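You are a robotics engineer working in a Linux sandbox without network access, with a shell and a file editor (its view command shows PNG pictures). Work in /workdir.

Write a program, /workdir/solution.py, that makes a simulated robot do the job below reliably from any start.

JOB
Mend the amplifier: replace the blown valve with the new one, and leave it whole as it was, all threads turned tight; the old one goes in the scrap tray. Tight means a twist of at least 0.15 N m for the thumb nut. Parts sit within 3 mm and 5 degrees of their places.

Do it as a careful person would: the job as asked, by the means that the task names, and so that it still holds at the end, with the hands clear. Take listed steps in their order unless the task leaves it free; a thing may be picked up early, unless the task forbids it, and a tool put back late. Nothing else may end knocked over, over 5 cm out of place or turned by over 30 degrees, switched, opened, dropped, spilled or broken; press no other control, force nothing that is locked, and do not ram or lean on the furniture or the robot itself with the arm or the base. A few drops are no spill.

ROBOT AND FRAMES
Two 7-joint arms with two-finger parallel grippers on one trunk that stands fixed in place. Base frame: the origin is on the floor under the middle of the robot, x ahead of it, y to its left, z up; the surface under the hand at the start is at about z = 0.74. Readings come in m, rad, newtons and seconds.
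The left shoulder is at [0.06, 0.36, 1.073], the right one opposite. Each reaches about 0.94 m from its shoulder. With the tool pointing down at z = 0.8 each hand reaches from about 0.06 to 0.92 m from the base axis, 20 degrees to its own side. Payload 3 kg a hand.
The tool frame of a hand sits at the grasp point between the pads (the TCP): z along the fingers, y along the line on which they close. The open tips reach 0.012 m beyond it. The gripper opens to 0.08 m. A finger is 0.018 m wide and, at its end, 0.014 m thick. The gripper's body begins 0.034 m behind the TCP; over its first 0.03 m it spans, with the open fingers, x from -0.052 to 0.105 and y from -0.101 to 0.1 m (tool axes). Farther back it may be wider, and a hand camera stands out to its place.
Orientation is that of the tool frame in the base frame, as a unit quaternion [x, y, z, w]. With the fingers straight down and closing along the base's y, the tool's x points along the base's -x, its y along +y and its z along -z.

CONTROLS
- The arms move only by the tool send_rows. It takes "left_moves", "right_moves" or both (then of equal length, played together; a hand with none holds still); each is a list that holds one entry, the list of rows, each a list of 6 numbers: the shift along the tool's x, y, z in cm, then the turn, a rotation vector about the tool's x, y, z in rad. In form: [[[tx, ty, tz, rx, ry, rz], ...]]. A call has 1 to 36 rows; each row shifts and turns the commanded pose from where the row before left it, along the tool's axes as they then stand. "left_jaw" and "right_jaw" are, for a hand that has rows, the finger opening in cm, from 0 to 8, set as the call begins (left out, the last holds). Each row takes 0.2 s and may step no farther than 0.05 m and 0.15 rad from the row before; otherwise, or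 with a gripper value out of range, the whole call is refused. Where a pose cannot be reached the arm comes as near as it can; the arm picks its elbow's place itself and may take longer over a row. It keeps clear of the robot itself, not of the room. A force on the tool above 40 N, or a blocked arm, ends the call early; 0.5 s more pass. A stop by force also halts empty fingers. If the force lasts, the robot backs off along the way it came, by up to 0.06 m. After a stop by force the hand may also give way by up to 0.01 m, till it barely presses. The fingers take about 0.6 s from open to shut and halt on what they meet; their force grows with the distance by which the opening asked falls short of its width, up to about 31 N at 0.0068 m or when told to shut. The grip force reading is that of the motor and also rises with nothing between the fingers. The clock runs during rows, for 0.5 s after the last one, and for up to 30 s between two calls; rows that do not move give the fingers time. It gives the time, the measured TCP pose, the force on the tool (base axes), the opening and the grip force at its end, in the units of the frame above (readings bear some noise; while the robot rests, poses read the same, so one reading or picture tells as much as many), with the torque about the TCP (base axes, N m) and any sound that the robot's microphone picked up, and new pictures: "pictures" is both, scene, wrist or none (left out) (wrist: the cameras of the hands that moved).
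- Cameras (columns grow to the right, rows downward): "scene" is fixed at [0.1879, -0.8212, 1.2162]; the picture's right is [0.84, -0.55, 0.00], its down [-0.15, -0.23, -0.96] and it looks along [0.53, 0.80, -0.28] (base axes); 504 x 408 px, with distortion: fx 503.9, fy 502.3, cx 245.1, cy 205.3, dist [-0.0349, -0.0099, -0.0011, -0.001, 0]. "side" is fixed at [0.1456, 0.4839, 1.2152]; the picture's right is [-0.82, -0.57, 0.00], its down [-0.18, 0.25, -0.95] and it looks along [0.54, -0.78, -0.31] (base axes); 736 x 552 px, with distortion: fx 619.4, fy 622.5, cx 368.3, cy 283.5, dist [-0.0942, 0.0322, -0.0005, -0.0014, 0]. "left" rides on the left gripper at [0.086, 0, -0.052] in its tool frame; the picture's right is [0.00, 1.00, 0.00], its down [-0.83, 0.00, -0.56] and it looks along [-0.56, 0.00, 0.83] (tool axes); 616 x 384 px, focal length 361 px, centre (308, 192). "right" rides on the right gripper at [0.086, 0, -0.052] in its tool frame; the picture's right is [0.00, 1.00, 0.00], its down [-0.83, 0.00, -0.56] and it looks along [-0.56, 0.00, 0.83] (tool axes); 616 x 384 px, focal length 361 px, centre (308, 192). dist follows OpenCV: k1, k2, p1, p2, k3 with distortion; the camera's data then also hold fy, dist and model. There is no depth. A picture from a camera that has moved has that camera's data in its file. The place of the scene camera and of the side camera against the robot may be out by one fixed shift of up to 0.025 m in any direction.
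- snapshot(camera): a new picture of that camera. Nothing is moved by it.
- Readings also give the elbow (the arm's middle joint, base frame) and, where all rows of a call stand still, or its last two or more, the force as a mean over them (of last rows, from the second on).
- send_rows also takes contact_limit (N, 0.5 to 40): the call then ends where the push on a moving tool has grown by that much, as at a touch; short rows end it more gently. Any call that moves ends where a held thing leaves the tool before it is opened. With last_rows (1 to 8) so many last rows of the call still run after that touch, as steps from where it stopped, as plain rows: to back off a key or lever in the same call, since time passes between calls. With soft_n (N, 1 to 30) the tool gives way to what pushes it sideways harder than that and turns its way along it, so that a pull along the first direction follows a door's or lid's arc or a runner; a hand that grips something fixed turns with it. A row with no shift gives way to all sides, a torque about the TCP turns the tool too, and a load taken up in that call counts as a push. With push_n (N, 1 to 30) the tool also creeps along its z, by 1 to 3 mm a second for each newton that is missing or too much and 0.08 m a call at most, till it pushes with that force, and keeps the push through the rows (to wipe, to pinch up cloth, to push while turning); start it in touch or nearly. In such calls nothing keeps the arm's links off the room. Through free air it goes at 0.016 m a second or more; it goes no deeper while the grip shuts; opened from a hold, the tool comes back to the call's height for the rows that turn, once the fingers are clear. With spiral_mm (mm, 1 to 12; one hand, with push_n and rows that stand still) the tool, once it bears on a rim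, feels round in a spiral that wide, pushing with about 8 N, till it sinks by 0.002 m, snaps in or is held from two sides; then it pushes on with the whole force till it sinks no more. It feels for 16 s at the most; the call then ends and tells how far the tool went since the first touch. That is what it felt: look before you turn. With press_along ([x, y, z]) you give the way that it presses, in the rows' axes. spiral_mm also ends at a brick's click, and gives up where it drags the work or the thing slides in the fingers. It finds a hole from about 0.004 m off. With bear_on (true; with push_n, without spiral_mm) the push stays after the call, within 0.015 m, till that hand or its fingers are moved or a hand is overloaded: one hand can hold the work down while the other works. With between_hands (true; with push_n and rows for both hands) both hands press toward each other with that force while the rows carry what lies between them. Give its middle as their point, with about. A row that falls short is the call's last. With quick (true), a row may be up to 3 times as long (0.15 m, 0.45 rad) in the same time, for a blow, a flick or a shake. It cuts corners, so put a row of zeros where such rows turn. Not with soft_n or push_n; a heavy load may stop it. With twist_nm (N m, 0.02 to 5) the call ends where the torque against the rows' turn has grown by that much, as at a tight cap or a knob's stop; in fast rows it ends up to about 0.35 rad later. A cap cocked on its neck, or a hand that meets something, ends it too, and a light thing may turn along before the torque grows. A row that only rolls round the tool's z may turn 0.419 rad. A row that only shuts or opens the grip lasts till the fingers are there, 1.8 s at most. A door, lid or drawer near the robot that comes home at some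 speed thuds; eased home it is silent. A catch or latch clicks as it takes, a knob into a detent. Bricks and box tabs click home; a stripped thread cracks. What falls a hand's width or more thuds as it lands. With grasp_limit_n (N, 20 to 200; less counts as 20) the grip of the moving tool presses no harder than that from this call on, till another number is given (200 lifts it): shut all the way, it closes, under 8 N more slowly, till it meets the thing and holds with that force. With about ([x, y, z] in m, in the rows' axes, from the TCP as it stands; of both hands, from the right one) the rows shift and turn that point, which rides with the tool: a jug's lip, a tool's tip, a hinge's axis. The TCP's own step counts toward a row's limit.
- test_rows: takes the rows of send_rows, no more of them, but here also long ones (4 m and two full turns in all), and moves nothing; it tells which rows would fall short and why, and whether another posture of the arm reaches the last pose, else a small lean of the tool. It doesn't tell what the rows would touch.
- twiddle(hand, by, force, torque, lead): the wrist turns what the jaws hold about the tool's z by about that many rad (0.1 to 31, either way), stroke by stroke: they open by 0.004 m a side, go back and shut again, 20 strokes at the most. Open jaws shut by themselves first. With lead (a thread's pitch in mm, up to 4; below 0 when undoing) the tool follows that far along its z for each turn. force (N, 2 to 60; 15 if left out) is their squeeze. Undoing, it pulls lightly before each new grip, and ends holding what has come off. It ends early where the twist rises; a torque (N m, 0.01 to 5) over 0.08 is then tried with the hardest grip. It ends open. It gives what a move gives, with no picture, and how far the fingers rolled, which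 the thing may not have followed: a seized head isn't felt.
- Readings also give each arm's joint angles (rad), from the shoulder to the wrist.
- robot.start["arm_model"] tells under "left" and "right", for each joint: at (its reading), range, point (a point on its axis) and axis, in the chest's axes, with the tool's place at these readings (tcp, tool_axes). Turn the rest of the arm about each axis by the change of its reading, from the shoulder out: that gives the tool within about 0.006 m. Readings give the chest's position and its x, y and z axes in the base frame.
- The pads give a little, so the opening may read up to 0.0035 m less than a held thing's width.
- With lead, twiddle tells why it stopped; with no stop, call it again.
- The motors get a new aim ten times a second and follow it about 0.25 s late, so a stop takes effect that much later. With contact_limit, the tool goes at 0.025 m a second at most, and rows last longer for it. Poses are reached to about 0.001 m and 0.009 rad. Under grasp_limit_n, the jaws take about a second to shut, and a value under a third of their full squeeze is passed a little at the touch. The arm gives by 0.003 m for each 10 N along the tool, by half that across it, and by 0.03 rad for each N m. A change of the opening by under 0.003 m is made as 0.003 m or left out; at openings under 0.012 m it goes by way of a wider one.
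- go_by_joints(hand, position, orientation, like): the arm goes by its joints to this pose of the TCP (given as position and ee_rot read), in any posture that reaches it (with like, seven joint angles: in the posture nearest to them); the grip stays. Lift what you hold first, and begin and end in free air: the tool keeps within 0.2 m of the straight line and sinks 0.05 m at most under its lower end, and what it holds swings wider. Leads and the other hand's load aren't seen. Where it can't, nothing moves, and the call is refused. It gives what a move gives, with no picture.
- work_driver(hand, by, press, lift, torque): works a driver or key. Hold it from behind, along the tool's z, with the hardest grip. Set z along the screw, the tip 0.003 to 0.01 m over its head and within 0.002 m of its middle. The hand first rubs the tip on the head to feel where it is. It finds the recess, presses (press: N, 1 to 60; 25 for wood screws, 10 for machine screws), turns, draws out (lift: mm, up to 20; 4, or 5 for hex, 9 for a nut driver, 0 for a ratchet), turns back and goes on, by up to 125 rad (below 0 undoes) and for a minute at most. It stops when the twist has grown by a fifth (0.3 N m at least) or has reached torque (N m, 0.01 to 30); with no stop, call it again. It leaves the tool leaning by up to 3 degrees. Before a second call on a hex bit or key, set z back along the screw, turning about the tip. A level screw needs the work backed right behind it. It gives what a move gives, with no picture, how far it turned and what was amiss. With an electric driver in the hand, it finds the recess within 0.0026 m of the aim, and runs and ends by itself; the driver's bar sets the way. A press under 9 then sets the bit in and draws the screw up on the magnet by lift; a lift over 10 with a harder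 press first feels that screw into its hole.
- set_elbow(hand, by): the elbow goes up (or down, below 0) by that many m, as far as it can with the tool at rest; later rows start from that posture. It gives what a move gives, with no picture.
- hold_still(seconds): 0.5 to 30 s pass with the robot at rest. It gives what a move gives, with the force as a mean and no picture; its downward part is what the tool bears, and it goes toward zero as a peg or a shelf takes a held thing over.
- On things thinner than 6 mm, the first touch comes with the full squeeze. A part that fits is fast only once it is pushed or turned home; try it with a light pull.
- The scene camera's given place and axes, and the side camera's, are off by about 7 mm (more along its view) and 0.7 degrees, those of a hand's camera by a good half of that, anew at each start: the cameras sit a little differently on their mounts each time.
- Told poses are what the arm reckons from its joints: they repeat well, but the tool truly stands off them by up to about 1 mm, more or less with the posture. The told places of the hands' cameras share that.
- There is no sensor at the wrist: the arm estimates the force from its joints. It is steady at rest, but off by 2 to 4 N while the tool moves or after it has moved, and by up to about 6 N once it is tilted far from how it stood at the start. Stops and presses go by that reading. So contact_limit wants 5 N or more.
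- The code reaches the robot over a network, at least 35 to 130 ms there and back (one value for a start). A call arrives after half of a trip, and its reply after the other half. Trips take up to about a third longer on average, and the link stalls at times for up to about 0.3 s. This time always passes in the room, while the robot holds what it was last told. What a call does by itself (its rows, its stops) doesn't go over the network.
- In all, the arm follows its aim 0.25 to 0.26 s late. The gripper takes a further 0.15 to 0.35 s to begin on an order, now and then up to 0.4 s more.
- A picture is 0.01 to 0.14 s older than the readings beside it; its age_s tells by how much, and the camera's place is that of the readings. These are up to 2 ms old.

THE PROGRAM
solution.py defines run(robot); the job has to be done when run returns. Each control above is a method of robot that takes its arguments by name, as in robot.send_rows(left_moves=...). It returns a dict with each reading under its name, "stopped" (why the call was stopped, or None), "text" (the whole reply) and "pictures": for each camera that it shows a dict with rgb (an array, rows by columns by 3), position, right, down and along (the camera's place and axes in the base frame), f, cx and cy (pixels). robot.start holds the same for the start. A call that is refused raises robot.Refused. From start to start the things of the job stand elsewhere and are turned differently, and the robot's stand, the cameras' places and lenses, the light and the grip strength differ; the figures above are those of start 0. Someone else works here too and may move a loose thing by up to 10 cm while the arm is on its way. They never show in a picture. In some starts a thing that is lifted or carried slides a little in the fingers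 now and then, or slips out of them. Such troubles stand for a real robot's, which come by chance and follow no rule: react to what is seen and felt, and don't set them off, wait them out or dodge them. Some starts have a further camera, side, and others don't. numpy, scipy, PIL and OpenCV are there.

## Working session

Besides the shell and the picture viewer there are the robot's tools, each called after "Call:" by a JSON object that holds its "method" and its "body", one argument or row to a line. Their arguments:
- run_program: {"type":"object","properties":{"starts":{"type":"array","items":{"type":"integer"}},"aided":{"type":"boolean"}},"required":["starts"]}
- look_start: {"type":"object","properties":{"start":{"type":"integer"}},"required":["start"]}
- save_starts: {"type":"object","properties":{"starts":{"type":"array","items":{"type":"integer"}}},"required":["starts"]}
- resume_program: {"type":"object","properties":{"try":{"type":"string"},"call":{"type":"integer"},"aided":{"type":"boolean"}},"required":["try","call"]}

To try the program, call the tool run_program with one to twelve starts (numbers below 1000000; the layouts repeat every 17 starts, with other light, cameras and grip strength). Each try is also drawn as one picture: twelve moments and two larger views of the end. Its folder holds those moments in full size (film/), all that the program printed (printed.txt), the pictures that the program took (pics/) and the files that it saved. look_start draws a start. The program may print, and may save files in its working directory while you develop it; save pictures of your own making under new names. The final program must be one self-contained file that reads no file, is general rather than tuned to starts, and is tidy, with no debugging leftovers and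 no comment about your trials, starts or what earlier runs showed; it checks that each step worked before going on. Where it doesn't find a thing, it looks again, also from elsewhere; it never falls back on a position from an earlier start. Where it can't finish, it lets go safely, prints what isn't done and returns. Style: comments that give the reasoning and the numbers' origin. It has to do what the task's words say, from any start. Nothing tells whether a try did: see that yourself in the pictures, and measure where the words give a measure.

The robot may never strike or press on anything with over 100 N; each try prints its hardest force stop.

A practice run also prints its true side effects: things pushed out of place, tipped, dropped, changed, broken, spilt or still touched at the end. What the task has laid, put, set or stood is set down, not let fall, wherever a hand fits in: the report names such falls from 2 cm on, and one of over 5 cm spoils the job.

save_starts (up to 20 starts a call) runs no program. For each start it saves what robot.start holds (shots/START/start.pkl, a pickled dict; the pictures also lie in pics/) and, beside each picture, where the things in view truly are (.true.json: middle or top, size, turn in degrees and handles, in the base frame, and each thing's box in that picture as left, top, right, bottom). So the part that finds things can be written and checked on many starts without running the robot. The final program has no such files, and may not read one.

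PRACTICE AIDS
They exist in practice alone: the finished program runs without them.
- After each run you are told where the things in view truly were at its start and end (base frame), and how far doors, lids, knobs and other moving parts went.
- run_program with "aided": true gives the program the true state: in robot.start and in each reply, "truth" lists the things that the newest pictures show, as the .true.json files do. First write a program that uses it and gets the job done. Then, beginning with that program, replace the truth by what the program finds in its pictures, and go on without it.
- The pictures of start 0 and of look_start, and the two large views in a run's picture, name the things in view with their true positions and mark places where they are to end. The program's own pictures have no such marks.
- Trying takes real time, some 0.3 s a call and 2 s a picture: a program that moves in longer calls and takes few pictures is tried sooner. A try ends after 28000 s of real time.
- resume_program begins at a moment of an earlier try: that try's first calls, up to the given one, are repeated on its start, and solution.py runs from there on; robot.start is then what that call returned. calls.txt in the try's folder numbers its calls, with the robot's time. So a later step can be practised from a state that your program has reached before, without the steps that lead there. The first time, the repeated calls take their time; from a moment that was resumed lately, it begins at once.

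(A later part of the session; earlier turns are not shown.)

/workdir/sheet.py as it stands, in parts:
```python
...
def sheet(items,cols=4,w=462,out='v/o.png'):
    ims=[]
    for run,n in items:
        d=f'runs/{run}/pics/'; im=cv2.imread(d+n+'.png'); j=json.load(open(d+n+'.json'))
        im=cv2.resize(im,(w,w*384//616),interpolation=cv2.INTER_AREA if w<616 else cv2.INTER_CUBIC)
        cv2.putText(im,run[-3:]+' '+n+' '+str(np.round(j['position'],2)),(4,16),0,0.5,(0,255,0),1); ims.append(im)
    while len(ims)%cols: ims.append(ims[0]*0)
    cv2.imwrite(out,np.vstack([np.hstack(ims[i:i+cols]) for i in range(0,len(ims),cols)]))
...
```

```bash
cd /workdir; sed -n 1280,1700p main.py; cat wrap.py; cat t42.py; cat sheet.py; cat dev.py; cat ed.py
```

```text
        hand.move(hand.aim.raised(0.05), 0.015)
        return False

    def note_hold(self, hand, part, pose):
        """Look how a part that has just been gripped, at about this pose, sits in the fingers."""
        view = hand.look()
        # One picture cannot tell a shift along the pads from one in height: a nut's height is the less sure.
        play = (0, 0, 0.002, 0, 0, 0) if part in self.nuts else (0.003, 0.001, 0, 0, 0, 0.02)
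        part.held = hand.pose.inv() @ fit([view], part.edges, hand.pose, play, hand.pose.inv() @ pose, (12, 6, 3, 2))
        part.first_held, part.first_seen = part.held, self.seen_in_hand(view, hand, part)
        hand.load, part.pose, part.seated = part, None, False

    def lift(self, hand, part):
        """Raise the gripped part: slowly while it is on a stud or in a hole."""
        stood, seated, z = part.pose, part.seated, hand.pose.p[2]
        self.note_hold(hand, part, stood)
        hand.send(hand.line(hand.aim, hand.aim.raised(0.014), 0.002))
        if hand.pose.p[2] - z < 0.008:
            hand.send(hand.line(hand.aim, hand.aim.level(z), 0.002))
            self.release(hand, part, stood, seated)
            raise Trouble(f"the {part.name} does not come up")
        hand.move(hand.aim.level(z + part.clear), 0.015)

    @staticmethod
    def seen_in_hand(view, hand, part, slides=(0,)):
        """A part that hangs from the pads can only slide down; of fits that are about as good, the nearest counts."""
        play = 0.0002, 0.0005, 0.004, 0.01, 0.01, 0.01
        fits = [fit([view], part.edges, hand.pose.ahead(z), play, part.held, (6, 3, 2)) for z in slides]
        best = max(fits, key=lambda pose: pose.support - 10 * np.linalg.norm(pose.p - hand.pose(part.held.p)))
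        pose = hand.pose.inv() @ best
        pose.support = best.support
        return pose

    def check_hold(self, hand, part):
        """Look how the part sits by now, and tell whether that is plain; the model's own errors cancel out."""
        seen = self.seen_in_hand(hand.look(past_load=False), hand, part, 0.002 * np.arange(-1, 9))
        part.held = seen @ part.first_seen.inv() @ part.first_held
        return seen.support > 0.5 * part.first_seen.support

    @staticmethod
    def release(hand, part, pose, seated=False):
        hand.load, part.pose, part.seated = None, pose, seated
        hand.grip(part.jaw)
        hand.move(hand.aim.raised(0.045), 0.015)

    def put_aside(self, part):
        self.set_down(self.take(part, part.spot), part)

    def set_down(self, hand, part):
        """Stand the held part on its spot, and see that it stands there."""
        try:
            grip = part.spot @ self.choose_grip(hand, part, part.spot)
            spot = part.spot.turned(grip.yaw - (part.spot @ part.held.inv()).yaw)
            self.carry(hand, (spot @ part.held.inv()).raised(0.03))
            self.check_hold(hand, part)
            goal = spot @ part.held.inv()
            if hand.lower(goal.raised(0.018), step=0.008, limit=10) > 0.005 or hand.lower(goal, 0.008) > 0.01:
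                raise Trouble(f"something lies where the {part.name} was to wait")
        except Trouble:  # the next attempt is made elsewhere
            self.bare &= self.distances(part.spot.p[None]) > 0.04
            part.spot = self.free_spot(part, hand)
            raise
        self.release(hand, part, spot)
        if not self.sight(hand.look(), part, 0.012):
            self.locate(hand, part, goal.yaw)

    def bring_over_seat(self, hand, part, height):
        """Hold the part this high over its seat; gives the tool's pose with the part seated."""
        seat = hand.amp @ part.seat
        if part in self.nuts:
            seat = seat.turned(hand.easy_yaw(seat.p) - (seat @ part.held.inv()).yaw)
        self.carry(hand, (seat @ part.held.inv()).raised(max(height + 0.01, part.clear)))
        self.check_hold(hand, part)
        goal = seat @ part.held.inv()
        if part.clear > height + 0.02:
            hand.move(goal.raised(part.clear))
            if hand.lower(goal.raised(height + 0.004), step=0.01, limit=8) > 0.01:
                raise Trouble(f"the {part.name} meets something on its way down")
            self.check_hold(hand, part)
            goal = seat @ part.held.inv()
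        hand.move(goal.raised(height), 0.01, exact=True)
        return goal

    def put_back(self, part):
        """The retainer or the cage, over its studs and down to its seat."""
        hand = self.take(part, self.amp @ part.seat)
        for _ in range(2):
            goal = self.bring_over_seat(hand, part, 0.014)
            high = hand.lower(goal, 0.005)
            if high > 0.003:  # it rests on the tip of a stud
                hand.push(6, spiral_mm=3)
                high = hand.lower(Pose(at(hand.aim.p, goal.p[2]), hand.aim.R), 0.005)
            if high < 0.003:
                return self.release(hand, part, hand.amp @ part.seat, seated=True)
            hand.move(hand.aim.raised(0.015), 0.005)
        raise Trouble(f"the {part.name} does not go down onto its seat")

    # -- threads

    def straddle(self, hand, part):
        """Bring the open fingers round a nut on its stud."""
        part.pose = (hand.amp @ part.seat).raised(part.risen)
        grip = tool(part.pose(NUT.height * UP), hand.easy_yaw(part.pose.p))
        hand.travel(grip.raised(0.045), jaw=part.jaw, exact=True)
        if not self.sight(hand.look(), part, 0.01):
            part.lost = part.risen >= THREAD  # if it only rested there, it may have fallen off
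            raise Trouble(f"the {part.name} is not on its stud")
        if hand.lower(grip, step=0.008, limit=8) > 0.003:
            raise Trouble(f"the fingers do not get round the {part.name}")

    @staticmethod
    def regrip(hand, part, way):
        """Open, wind the wrist back for a stroke that does up (way 1) or undoes (-1), and shut."""
        hand.grip(part.jaw)
        top = hand.amp(part.seat.p) + (part.risen + NUT.height) * UP
        hand.send(hand.line(hand.aim, tool(top, hand.aim.yaw), 0.005), free=True)
        # The left arm's last joint counts the other way round.
        wind = -hand.side * (WRIST_MIDDLE - hand.read("joint angles")[6]) - way * STROKE / 2
        hand.send(hand.rolls(wind) or [[0] * 6], free=True)
        if abs(hand.grip(0) - part.width) > 0.003:
            raise Trouble(f"the {part.name} is not between the fingers")

    @staticmethod
    def stroke(hand, part, way):
        """Turn the gripped nut and follow it along its thread."""
        risen = np.clip(part.risen - way * STROKE / (2 * PI) * PITCH, 0, THREAD + 0.0005)
        half = hand.rolls(way * STROKE / 2)
        if hand.send(half + [[0, 0, 100 * (part.risen - risen), 0, 0, 0]] + half)["stopped"]:
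            raise Trouble(f"the hand met something while it turned the {part.name}")
        part.risen = risen

    @staticmethod
    def comes_away(hand):
        """Pull by 3 mm, which is 10 N on a thing that is fast."""
        z = hand.pose.p[2]
        hand.shift(0.003)
        if hand.pose.p[2] - z < 0.0013:
            hand.shift(-0.003)
            return False
        hand.shift(0.002)
        if hand.pose.p[2] - z > 0.003:
            return True
        hand.shift(-0.005)
        return False

    def unscrew(self, hand, part):
        self.straddle(hand, part)
        for _ in range(16):  # twice what the thread takes
            self.regrip(hand, part, -1)
            self.stroke(hand, part, -1)
            if part.risen > 0.7 * THREAD and self.comes_away(hand):
                part.pose, part.seated = Pose(at(part.pose.p, hand.pose.p[2] - NUT.height)), False
                return self.lift(hand, part)
        raise Trouble(f"the {part.name} does not come off")

    def put_on_stud(self, hand, part):
        """Bring the nut down over its stud's plain tip, till it rests on the thread."""
        rest = (hand.amp @ part.seat).raised(THREAD)
        for _ in range(2):
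            goal = self.bring_over_seat(hand, part, 0.014).raised(THREAD)
            high = hand.lower(goal, 0.003, step=0.001)
            if high > 0.002:  # it stands on the stud's tip
                hand.push(6, spiral_mm=3)
                high = hand.pose.p[2] - goal.p[2]
            if abs(high) < 0.002:
                break
            hand.move(hand.aim.raised(0.012), 0.005)
        else:
            raise Trouble(f"the {part.name} does not go onto its stud")
        if not self.check_hold(hand, part) or abs(hand.pose(part.held.p)[2] - rest.p[2]) > 0.002:
            raise Trouble(f"the stud has pushed the {part.name} aside")
        hand.load, part.pose, part.seated, part.risen = None, rest, True, THREAD

    def start_thread(self, hand, part):
        """Turn the nut till a pull does not lift it."""
        for _ in range(4):
            self.regrip(hand, part, 1)
            hand.shift(-0.0015)  # some 5 N, to make the thread catch
            self.stroke(hand, part, 1)
            hand.shift(0.0015)
            if not self.comes_away(hand):
                return
            hand.shift(-0.005)
            part.risen = THREAD
        part.seated = False  # it is to be taken up and put on anew
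        raise Trouble(f"the thread of the {part.name} does not catch")

    def do_up(self, part):
        seat = self.amp @ part.seat
        hand = self.hand_for(part, seat)
        if part.seated:
            self.straddle(hand, part)
        else:
            self.put_on_stud(self.take(part, seat), part)
        if part.risen >= THREAD:
            self.start_thread(hand, part)
        for _ in range(4):
            for _ in range(1 + math.ceil(part.risen / PITCH * 2 * PI / STROKE)):  # the thread, and a stroke more
                self.regrip(hand, part, 1)
                self.stroke(hand, part, 1)
            hand.grip(part.jaw)
            hand.move(tool(hand.amp(part.seat(NUT.height * UP)), hand.easy_yaw(seat.p)))
            reply = hand.call("twiddle", hand=hand.name, by=2, force=30, torque=0.16, lead=1000 * PITCH)
            hand.aim = hand.pose
            if "twist" in (reply["stopped"] or ""):
                break
        else:
            self.doubts.append(f"tighten the {part.name} (it was not felt to get tight)")
        # The wrist feels a twist only to about 0.1 N m. In the hardest grip the pads slide over the
        # knurls at 0.25 N m or more, so a last stroke leaves the seated nut tight and cannot strip it.
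        self.regrip(hand, part, 1)
        self.stroke(hand, part, 1)
        self.release(hand, part, seat, seated=True)

    # -- valves

    def pick_blown(self):
        """The leaflet says that the valve with the white top is the blown one."""
        hand = self.use(self.nearest(self.amp.p))
        stands = (0, 0.2), (0.5, 0.2), (-0.5, 0.2)
        for view in self.views(hand, hand.amp((0, 0, VALVE_SEAT + DOME[2])), hand.amp.yaw, stands):
            light = [dome_light(view, hand.amp @ part.seat) for part in (self.old, self.good)]
            if max(light) > 1.6 * min(light):
                if light[1] > light[0]:
                    self.old.seat, self.good.seat = self.good.seat, self.old.seat
                self.old.pose, self.good.pose = hand.amp @ self.old.seat, hand.amp @ self.good.seat
                self.spare.seat = self.old.seat
                return
        raise Trouble("neither valve has a whiter top than the other")

    def laying_poses(self, hand, part):
        """Tool poses that have a valve aslant with its foot on the tray's floor, the best first.

        The gripper is too thick to lay it flat. At 48 degrees it still clears the rim by 6 mm,
        and the valve's middle, 32 mm from its base's edge, is only 18 mm above where it will lie.
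        """
        tray, points, lean = self.tray.pose, np.vstack([self.obstacles(self.tray), self.clutter]), math.radians(48)
        middle = tray((0, 0, TRAY_FLOOR + 0.032 * math.cos(lean) + BASE_R * math.sin(lean)))
        outward = hand.bearing(tray.p)
        poses = []
        for swing in np.radians(np.arange(0, 360, 15)):
            way = tray.yaw + swing
            pose = tool((0, 0, 0), way + PI, lean)
            pose.p = middle + rz(way) @ [0.012, 0, 0] - pose(part.held((0, 0, 0.046)))  # it settles backward
            room = min(0.062 - 0.032 * abs(math.cos(swing)), 0.052 - 0.032 * abs(math.sin(swing))) - BASE_R
            gap = hand.clearance(pose, part.jaw, points)
            if gap > 0.005:
                poses.append((min(gap, 0.025) + room - 0.012 * abs(wrap(way - outward)), pose))
        return [pose for _, pose in sorted(poses, key=lambda x: -x[0])]

    def scrap_old(self):
        if not self.active.load:
            self.locate(self.use(self.nearest(self.tray.pose.p)), self.tray, 0)
        self.lay_in_tray(self.take(self.old, self.tray.pose), self.old)

    def lay_in_tray(self, hand, part):
        self.check_hold(hand, part)
        self.locate(hand, self.tray, hand.easy_yaw(self.tray.pose.p) - 1.5 * hand.side)
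        allowed = 0.008
        for pose in self.laying_poses(hand, part):
            upright, above = tool(at(pose.p, BENCH + 0.3), pose.yaw), pose.raised(0.14)
            hand.travel(upright)
            if not hand.in_reach(hand.line(hand.aim, above, 0.045) + hand.line(above, pose, 0.045)):
                continue
            hand.move(above)
            hand.lower(pose.raised(0.09), step=0.01, limit=8)
            there = search_oblong(hand.look(), TRAY, self.tray.pose, 0.012, slide=0)  # too little shows for more
            if there:
                hand.lower(pose.raised(0.015), step=0.01, limit=8)
            down = there and hand.lower(pose, 0.01) < allowed
            if down:
                hand.load = None
                hand.grip(part.jaw)
            hand.move(above, 0.025)
            hand.move(upright)
            if down:
                return
            if not there:
                raise Trouble("the tray has been moved")
            allowed = min(allowed + 0.006, 0.02)
        raise Trouble(f"the {part.name} does not get down to the tray's floor")

    def check_tray(self):
        """A valve that lies in the tray hides over a quarter of its red floor."""
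        hand = self.use(self.nearest(self.tray.pose.p))
        self.locate(hand, self.tray, hand.easy_yaw(self.tray.pose.p))
        view = hand.look()
        if view.sample(red(view), view.project(self.tray.pose(block(0.1, 0.08, 0) + TRAY_FLOOR * UP))).mean() > 0.88:
            self.doubts.append("lay the blown valve in the tray (it is not to be seen there)")

    def read_mark(self, hand, part):
        """Give the valve's pose the yaw of its mark, read at last from straight in front of it."""
        base, yaw = part.pose((0, 0, 0.025)), hand.amp.yaw
        for _ in range(3):
            for view in self.views(hand, base, yaw, [(swing, 0.22) for swing in (0, 1.3, -1.3, 2.6, -2.6)]):
                pose = upright_valve(view, part.pose)
                mark = mark_yaw(view, pose) if pose.support > 0.4 else None
< truncated lines 298-371 >
...                   if not isinstance(mishap, Slipped):
                        if hand.load and hand.load.spot:  # a fresh grip may help, and the view is freed
                            self.set_down(hand, hand.load)
                        self.follow_amp(hand)
                return step()
            except self.failures as failure:
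                mishap = failure
        raise mishap

    def let_go_safely(self):
        """Put down what is still held: on its spot, or a valve in the tray, where it cannot roll away."""
        hand = self.active
        for _ in range(3):
            with contextlib.suppress(*self.failures):
                if self.back_off().load:
                    (self.set_down if hand.load.spot else self.lay_in_tray)(hand, hand.load)
        if hand.load:  # failing that, on whatever is below, but not in mid-air
            if hand.send(hand.line(hand.aim, hand.aim.level(BENCH), 0.01), contact_limit=8)["stopped"]:
                self.release(hand, hand.load, hand.pose @ hand.load.held)

    def stand_clear(self):
        for hand in self.hands:
            with contextlib.suppress(*self.failures):  # on its way the hand has first gone up
                hand.travel(hand.rest)


def run(robot):
    job = Job(robot)
    steps = job.steps()
    try:
        while steps:
            job.attempt(steps[0][1])
            del steps[0]
    except job.failures as failure:
        print(f"Stopped: {failure}.")
        with contextlib.suppress(*job.failures):
            job.let_go_safely()
    job.stand_clear()
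    undone = "; ".join(job.doubts + [name for name, _ in steps])
    print(f"Not done: {undone}." if undone else "The new valve is in, and the amplifier is closed and tight.")
"""dev only: logs calls, saves pictures and truth"""
import sys,pickle,traceback,inspect,time,math
import numpy as np, cv2
import main
DROP=0
class Proxy:
    def __init__(s,robot):
        s.r=robot; s.start=robot.start; s.Refused=robot.Refused; s.n=0; s.log=open('log.txt','w',buffering=1); s.job=None; s.truth=[]; s.t=0; s.calls=0; s.q=None; s.k=0; s.dropped=-1; s.rng=np.random.default_rng(int(1e6*abs(robot.start['left_position'][0]*robot.start['right_position'][1]))+int(time.time())%1000)
    def where(s):
        out=[]; f=sys._getframe(2)
        while f:
            if f.f_code.co_filename.endswith('main.py') and f.f_code.co_name not in('call','send','run','<lambda>','<genexpr>'): out.append(f.f_code.co_name)
            f=f.f_back
        return '>'.join(out[::-1])
    def drop(s,name,w,kw):
        "stress test: let go of the load in mid-carry"
        if not DROP or name!='send_rows' or not('carry' in w or w.endswith('lift>move')) or s.dropped==s.k: return
        h='left' if 'left_moves' in kw else 'right'; hh=[x for x in s.job.hands if x.name==h][0]; part=hh.load; rows=kw[h+'_moves'][0]
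        if not part or not part.face or len(rows)<2 or s.rng.random()>DROP*(0.4 if 'lift' in w else 1)*(0.3 if part.name=='cage' else 1): return
        s.dropped=s.k; k=int(s.rng.integers(0,len(rows))); go=lambda r,**o:s.r.send_rows(**{h+'_moves':[r]},**o)
        if k: go(rows[:k]); s.calls+=1
        go(rows[k:k+3],**{h+'_jaw':100*part.width+0.5}); s.calls+=1
        rep=dict(go([[0]*6],**{h+'_jaw':0})); rep['stopped']='the held thing left the tool'
        T=[t for t in rep.get('truth') or [] if t['name']==kind(part)]
        print('    DROP',part.name,rep[h+'_position'],w[-22:],[(t['centre'],t['tilt']) for t in T],file=s.log)
        return rep
    def __getattr__(s,name):
        def f(**kw):
            s.calls+=1; w=s.where()
            try: rep=s.drop(name,w,kw) or getattr(s.r,name)(**kw)
            except s.Refused as x: print(f'#{s.calls} REFUSED',w,name,x,kw.get('position'),file=s.log); raise
            if name=='test_rows':
                if 'every row' not in rep['text']: print(f'#{s.calls} REACH',w,rep['text'][:200],file=s.log)
                return rep
            s.t=rep.get('t',s.t)
            if name=='snapshot':
                cam=kw['camera']; p=dict(rep['pictures'][cam]); s.truth=rep.get('truth') or []
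                p['png']=cv2.imencode('.png',p.pop('rgb'))[1]; p['truth']=s.truth; p['where']=w; p['t']=s.t; p['call']=s.calls
                if cam in('left','right'):
                    h=[h for h in s.job.hands if h.name==cam][0]
                    p.update(tcp=h.pose.p,R=h.pose.R,opening=h.read('opening'),hand=cam,mount=h.mount,load=h.load and h.load.name,held=h.load and (h.load.held.p,h.load.held.R),amp=h.amp and (h.amp.p,h.amp.R))
                fn=f"p{s.n:03d}_{cam}_{'-'.join(w.split('>')[:-1][-2:])}.pkl"; s.n+=1
                pickle.dump(p,open(fn,'wb')); print(f'#{s.calls} t={s.t:.0f} PIC {fn}',file=s.log)
                return rep
            h=kw.get('hand') or ('left' if 'left_moves' in kw else 'right'); g=lambda k:rep.get(f'{h}_{k}')
            P=main.Pose(g('position'),main.Rotation.from_quat(g('ee_rot')).as_matrix())
            ex=' | '.join(l for l in rep['text'].split('\n') if not l.startswith(('left','right','chest','t:','stops so')))
            ex=ex.replace("the force on the tool changed by as much as was asked; the commanded pose now lies on the row's line, as far along as the tool got",'touch')
            o=' '.join(f"{k.split('_')[-1] if 'jaw' in k else k}={round(v,2) if isinstance(v,float) else v}" for k,v in kw.items() if not k.endswith('moves') and k!='hand')
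            print(f"#{s.calls} t={s.t:.0f} {h[0]} {w} {o or ''} p={g('position')} yaw={P.yaw:.3f} q7={g('joint angles')[6]:.2f} q={','.join(f'{x:.1f}' for x in g('joint angles')[:6])} el={g('elbow')[2]:.2f} F={g('ft_force')} Tz={g('torque')[2]} o={g('opening')} g={g('finger_force')} {ex[:300]}",file=s.log)
            if 'do_up' in w and (name=='twiddle' or w.endswith('stroke')):
                T=[t for t in rep.get('truth') or [] if t['name']=='thumb nut']
                if T: t=min(T,key=lambda t:np.linalg.norm(t['centre']-P.p)); print('    NUT',t['centre'],t['yaw'],t['tilt'],file=s.log)
            hh=[x for x in s.job.hands if x.name==h][0]; part=hh.load
            T=[t for t in rep.get('truth') or [] if part and t['name']==kind(part)]
            if T:
                t=min(T,key=lambda t:np.linalg.norm(t['centre']-P.p)); q=P.inv()(np.array(t['centre']))*1e3; tilt=t['tilt']-math.degrees(P.tilt)
                if s.q is None or s.q[0] is not part.first_held: s.q=(part.first_held,q,tilt)
                elif np.linalg.norm(q-s.q[1])>2.2 or abs(tilt-s.q[2])>2.5:
                    print(f'    SLID {part.name} #{s.calls} {w[-40:]} z={P.p[2]:.3f} d={(q-s.q[1]).round(1).tolist()} tilt {s.q[2]:.0f}->{tilt:.0f} o={g("opening")}',file=s.log); s.q=(part.first_held,q,tilt)
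            return rep
        return f
KIND={'nut':'thumb nut','cage':'valve cage','retainer':'valve retainer','blown valve':'blown valve','new valve':'valve','scrap tray':'scrap tray'}
def kind(part): return KIND['nut' if part.name.endswith('nut') else part.name]
def compare(px,part,pose):
    hz={'thumb nut':.007,'valve cage':.0745,'valve retainer':.004,'valve':.046,'blown valve':.046,'scrap tray':.0175}[kind(part)]
    c=pose((0,0,hz)); T=[t for t in px.truth if t['name']==kind(part)]
    out=f'{part.name} at {c.round(4).tolist()} yaw {math.degrees(pose.yaw):.1f} tilt {math.degrees(pose.tilt):.1f}'
    if T:
        t=min(T,key=lambda t:np.linalg.norm(t['centre']-c)); out+=f" ERR {((c-t['centre'])*1e3).round(1).tolist()} yaw {main.wrap(math.degrees(pose.yaw)-t['yaw']-90,360):.1f} truetilt {t['tilt']}"
    return out
def attach(px):
    J=main.Job; say=lambda *a:print('   ',*a,file=px.log)
    def after(name,fn):
        if not hasattr(J,name): return
        raw=J.__dict__[name]; st=isinstance(raw,staticmethod); old=raw.__func__ if st else raw
        def new(*a,**k):
            r=old(*a,**k)
            try: fn(r,*(a if st else a[1:]),**k)
            except Exception: traceback.print_exc(file=px.log)
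            return r
        setattr(J,name,staticmethod(new) if st else new)
    init=J.__init__
    def newinit(s,robot): px.job=s; init(s,robot)
    J.__init__=newinit
    after('sight',lambda r,view,part,*a,**k:say('SIGHT',compare(px,part,r)+(' UPTURNED' if part.face is main.UPTURNED else '') if r else f'{part.name} none; truth '+str([(t['centre'],t['tilt']) for t in px.truth if t['name']==kind(part)])))
    def held(tag):
        def f(r,hand,part,*a,**k):
            d=part.held@part.first_held.inv()
            say(tag,r,compare(px,part,hand.pose@part.held),f'sup0 {part.first_seen.support:.2f} slid',(d.p*1e3).round(1).tolist(),np.degrees(main.Pose().turn_to(d)).round(1).tolist())
        return f
    sih=J.__dict__['seen_in_hand'].__func__
    def newsih(view,hand,part,*a):
        r=sih(view,hand,part,*a)
        if not hand.load: say('HOLD',compare(px,part,hand.pose@part.held),f'sup0 {r.support:.2f}')
        return r
    J.seen_in_hand=staticmethod(newsih)
    after('check_tray',lambda r:say('NOTE tray',px.job.doubts,[(t['centre'],t['tilt']) for t in px.truth if t['name'] in('blown valve','scrap tray')]))
    after('see_panel',lambda r,hand:say('PANEL',r and (((hand.amp.inv()@r).p*1e3).round(1).tolist(),round(math.degrees(r.yaw-hand.amp.yaw),2),round(float(r.support),2),round(float(r.score),2))))
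    after('check_hold',held('CHECK'))
    after('find_fallen',lambda r,hand,part:say('FALLEN',compare(px,part,part.pose)))
    after('read_mark',lambda r,hand,part:say('MARK',compare(px,part,part.pose)))
    after('calibrate',lambda r,hand:say('CAL',hand.name,(hand.mount*1e3).round(1).tolist(),hand.amp.p.round(4).tolist(),round(math.degrees(hand.amp.yaw),2),[t['centre'] for t in px.truth if t['name']=='valve cage']))
    after('free_spot',lambda r,part,*a:say('SPOT',part.name,r.p.round(3).tolist(),round(r.yaw,2)))
    oldatt=J.attempt
    def attempt(s,step):
        C=lambda p:p and main.Pose(p.p,p.R)
        st=dict(hands=[dict(mount=h.mount,amp=C(h.amp),panel=C(h.panel)) for h in s.hands],job=dict(amp=C(s.amp),bare=s.bare,inland=s.inland,clutter=s.clutter),
                parts=[dict(pose=C(p.pose),seat=C(p.seat),spot=C(p.spot),seated=p.seated,risen=p.risen,lost=p.lost) for p in s.parts],active=s.hands.index(s.active),k=px.k)
        pickle.dump(st,open(f'state{px.k:02d}.st','wb')); say('STEP',px.k,s.steps()[px.k%15][0],'after call',px.calls); px.k+=1
        return oldatt(s,step)
    J.attempt=attempt
    oldinit=Exception.__init__
    def tinit(s,*a): oldinit(s,*a); say('TROUBLE',*a)
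    main.Trouble.__init__=main.Slipped.__init__=tinit
def resume(robot,path,patch=None,n=99):
    "go on from a saved step"
    st=pickle.load(open(path,'rb')); init=main.Job.__init__; steps=main.Job.steps; first=[True]
    def newinit(s,robot):
        init(s,robot); s.__dict__.update(st['job']); s.active=s.hands[st['active']]; robot.k=st['k']
        for o,d in zip(s.hands+s.parts,st['hands']+st['parts']): o.__dict__.update(d)
        if patch: patch(s)
    def newsteps(s):
        k=st['k'] if first[0] else 0; m=n if first[0] else 99; first[0]=False; return steps(s)[k:k+m]
    main.Job.__init__=newinit; main.Job.steps=newsteps; run(robot)
def run(robot):
    px=Proxy(robot); attach(px); t0=time.process_time()
    try: main.run(px)
    except Exception: traceback.print_exc(file=px.log); print(traceback.format_exc()[-300:])
    print(f'cpu {time.process_time()-t0:.0f}',file=px.log)
    try:
        for c in('scene',): px.snapshot(camera=c)
    except Exception: pass
# bench maps from an unaided run's own pictures
from dev import *
import json,sys,os,t21
def pic(f):
    p=json.load(open(f[:-4]+'.json')); p['rgb']=cv2.imread(f)[:,:,::-1]
    v=View(p,np.zeros(6)); v.tool=Pose(v.told.p-DOWN@CAMERA,DOWN); half=0.04
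    for side in (1,-1): v.hide(v.tool(list(itertools.product((-0.012,0.012),(side*(half-0.001),side*(half+0.026)),(-0.03,0.013)))))
    return v
class G:
    @staticmethod
    def glob(pat):
        run=pat.split('/')[1]
        fs=sorted(glob.glob(f'runs/{run}/pics/*.png'),key=lambda f:int(os.path.basename(f).split('_')[0]))
        return fs[4:8]
t21.glob=G; t21.masked=pic
if __name__=='__main__': grid([t21.draw(r,2.2) for r in sys.argv[1:]],4)
import cv2,numpy as np,json,sys
def sheet(items,cols=4,w=462,out='v/o.png'):
    ims=[]
    for run,n in items:
        d=f'runs/{run}/pics/'; im=cv2.imread(d+n+'.png'); j=json.load(open(d+n+'.json'))
        im=cv2.resize(im,(w,w*384//616),interpolation=cv2.INTER_AREA if w<616 else cv2.INTER_CUBIC)
        cv2.putText(im,run[-3:]+' '+n+' '+str(np.round(j['position'],2)),(4,16),0,0.5,(0,255,0),1); ims.append(im)
    while len(ims)%cols: ims.append(ims[0]*0)
    cv2.imwrite(out,np.vstack([np.hstack(ims[i:i+cols]) for i in range(0,len(ims),cols)]))
if __name__=='__main__': sheet([(sys.argv[1],n) for n in sys.argv[3:]],int(sys.argv[2]),1848//int(sys.argv[2]))
import pickle,glob,cv2,numpy as np
from main import *
import main
def load(f,mount=None):
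    p=pickle.load(open(f,'rb'))
    if 'png' in p: p['rgb']=cv2.imdecode(p['png'],1)
    v=View(p,p.get('mount',np.zeros(6)) if mount is None else mount); v.truth=p.get('truth') or []; v.name=f; v.meta=p
    v.tool=Pose(p['tcp'],np.array(p['R'])) if 'R' in p and 'tcp' in p else None
    return v
def tr(v,name): return [t for t in v.truth if t['name']==name]
def crop(v,pose,edges,size=240,pad=12,text='',gamma=0.7):
    P,T=edges(pose.inv()(v.camera.p)); m=v.project(pose(P)); uv,n,w,seen=nearest_edges(v,pose(P),T@pose.R.T,2); e=((m-uv)*n).sum(1)
    ok=(m[:,0]>0)&(m[:,0]<616)&(m[:,1]>0)&(m[:,1]<384)
    if not ok.any(): return np.zeros((size,size,3),np.uint8)
    c=(m[ok].min(0)+m[ok].max(0))/2; r=(m[ok].max(0)-m[ok].min(0)).max()/2+pad; k=size/2/r
    M=np.array([[k,0,size/2-k*c[0]],[0,k,size/2-k*c[1]]])
    im=cv2.warpAffine((255*(v.rgb/255)**gamma).astype(np.uint8)[:,:,::-1],M,(size,size),flags=cv2.INTER_CUBIC).copy()
    for q,ww,ee in zip(m,w,e):
        cv2.circle(im,tuple(np.round(np.clip(M@[*q,1],-1e4,1e4)).astype(int)),1,(0,255,0) if ww>0.3 and abs(ee)<1.2 else (0,0,255),-1)
    cv2.putText(im,text,(2,12),0,0.42,(255,255,0),1)
    return im
def grid(ims,cols,out='v/o.png'):
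    ims=list(ims)
    while len(ims)%cols: ims.append(np.zeros_like(ims[0]))
    cv2.imwrite(out,np.vstack([np.hstack(ims[i:i+cols]) for i in range(0,len(ims),cols)]))
np.set_printoptions(precision=2,suppress=True,linewidth=200)
def masked(f):
    v=load(f); half=v.meta['opening']/2
    for side in (1,-1):
        v.hide(v.tool(list(itertools.product((-0.012,0.012),(side*(half-0.001),side*(half+0.026)),(-0.03,0.013)))))
    return v
class Ed:
    def __init__(s,f='main.py'): s.f=f; s.s=open(f).read()
    def rep(s,a,b,n=1):
        assert s.s.count(a)==n,(a,s.s.count(a)); s.s=s.s.replace(a,b)
    def between(s,a,b,new):
        "replace from the start of a up to (not including) b"
        assert s.s.count(a)==1,(a,s.s.count(a)); i=s.s.index(a); j=s.s.index(b,i+len(a)); s.s=s.s[:i]+new+s.s[j:]
    def save(s): compile(s.s,s.f,'exec'); open(s.f,'w').write(s.s)
```

```bash
cd /workdir; sed -n 1570,1655p main.py; ls runs | tail -40; nproc; free -g
```

```text
    def read_mark(self, hand, part):
        """Give the valve's pose the yaw of its mark, read at last from straight in front of it."""
        base, yaw = part.pose((0, 0, 0.025)), hand.amp.yaw
        for _ in range(3):
            for view in self.views(hand, base, yaw, [(swing, 0.22) for swing in (0, 1.3, -1.3, 2.6, -2.6)]):
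                pose = upright_valve(view, part.pose)
                mark = mark_yaw(view, pose) if pose.support > 0.4 else None
                if mark is not None:
                    break
            else:
                break
            part.pose, yaw = Pose(pose.p, rz(mark)), mark
            if abs(wrap(mark - hand.aim.yaw)) < 0.35:
                return
        raise Trouble(f"the mark of the {part.name} is not to be seen")

    def push_home(self, hand):
        """Push harder step by step till the pins snap in, or at last hold against a pull."""
        if any("snap" in hand.push(force)["text"] for force in (12, 18, 24, 30)):
            hand.push(1, 1.0)
            return True
        reply = hand.send(hand.line(hand.aim, hand.aim.raised(-0.014), 0.002), contact_limit=34)
        hand.push(1, 2.0)
        return "snap" in reply["text"] or not self.comes_away(hand)

    def plug_in(self, hand, part):
        for _ in range(2):
            goal = self.bring_over_seat(hand, part, 0.02)
            high = hand.lower(goal, 0.002)
            if high > 0.005:  # the spigot stands on the socket
                hand.push(8, spiral_mm=4)
                high = hand.pose.p[2] - goal.p[2]
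            if high < 0.005 and self.push_home(hand):
                return self.release(hand, part, hand.amp @ part.seat, seated=True)
            hand.move(hand.aim.level(goal.p[2] + 0.022), 0.004)
        raise Trouble(f"the {part.name} does not go home")

    def fit_spare(self):
        """The key lets the valve in up to 12 degrees askew; 5 are allowed, so over 3 it is set anew."""
        part = self.spare
        for allowed in np.radians([3, 3, 5]):
            if not part.seated or abs(wrap(part.pose.yaw - self.amp.yaw)) > allowed:
                self.plug_in(self.take(part, self.amp @ part.seat), part)
            self.read_mark(self.active, part)
            if abs(wrap(part.pose.yaw - self.amp.yaw)) < allowed:
                return
        raise Trouble(f"the mark of the {part.name} does not face the front")

    # -- all of it

    def steps(self):
        return [("find the parts", self.prepare),
                *((f"take off the {part.name}", functools.partial(self.put_aside, part))
                  for part in (*self.cage_nuts, self.cage, self.retainer_nut, self.retainer)),
                ("tell which valve is blown", self.pick_blown),
                ("lay the blown valve in the tray", self.scrap_old),
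                ("see that it lies there", self.check_tray),
                ("fit the new valve", self.fit_spare),
                ("put the retainer back", functools.partial(self.put_back, self.retainer)),
                ("do up the retainer's nut", functools.partial(self.do_up, self.retainer_nut)),
                ("put the cage back", functools.partial(self.put_back, self.cage)),
                *((f"do up the {part.name}", functools.partial(self.do_up, part)) for part in self.cage_nuts)]

    def back_off(self):
        """Get the working hand out of whatever it was at."""
        hand = self.active
        hand.aim = hand.pose
        if not hand.load:
            hand.grip(min(max(hand.read("opening") + 0.015, 0.04), 0.08))
        hand.send(hand.line(hand.aim, hand.aim.raised(0.05), 0.01), free=True)
        return hand

    def attempt(self, step):
        """A step goes on from the state that it finds, so after a mishap it is just taken up again."""
        mishap = None
        for _ in range(TRIES):
            try:
                if mishap:
                    print(f"Trying again: {mishap}.")
                    hand = self.back_off()
                    if not isinstance(mishap, Slipped):
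                        if hand.load and hand.load.spot:  # a fresh grip may help, and the view is freed
                            self.set_down(hand, hand.load)
                        self.follow_amp(hand)
                return step()
            except self.failures as failure:
032_start5
032_start6
032_start7
032_start8
033_start0
034_start0
035_start0
036_start16
037_start5
038_start3
039_start4
040_start3
041_start3
042_start200
042_start201
042_start202
042_start203
042_start204
042_start205
042_start206
042_start207
042_start208
042_start209
042_start210
042_start211
043_start200
044_start201
045_start201
046_start212
046_start213
046_start214
046_start215
046_start216
046_start217
046_start218
046_start219
046_start220
046_start221
046_start222
046_start223
2
               total        used        free      shared  buff/cache   available
Mem:               3           0           3           0           0           3
Swap:              0           0           0
```

```bash
cd /workdir; python - <<'E'
from sheet import sheet
sheet([('046_start221','454_right'),('046_start221','491_right'),('046_start213','396_right'),('046_start213','399_right'),('046_start213','402_right'),('046_start222','349_left'),('046_start222','352_left'),('046_start222','355_left'),('046_start217','423_left')],3,616)
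E
```

```text
(no output)
```

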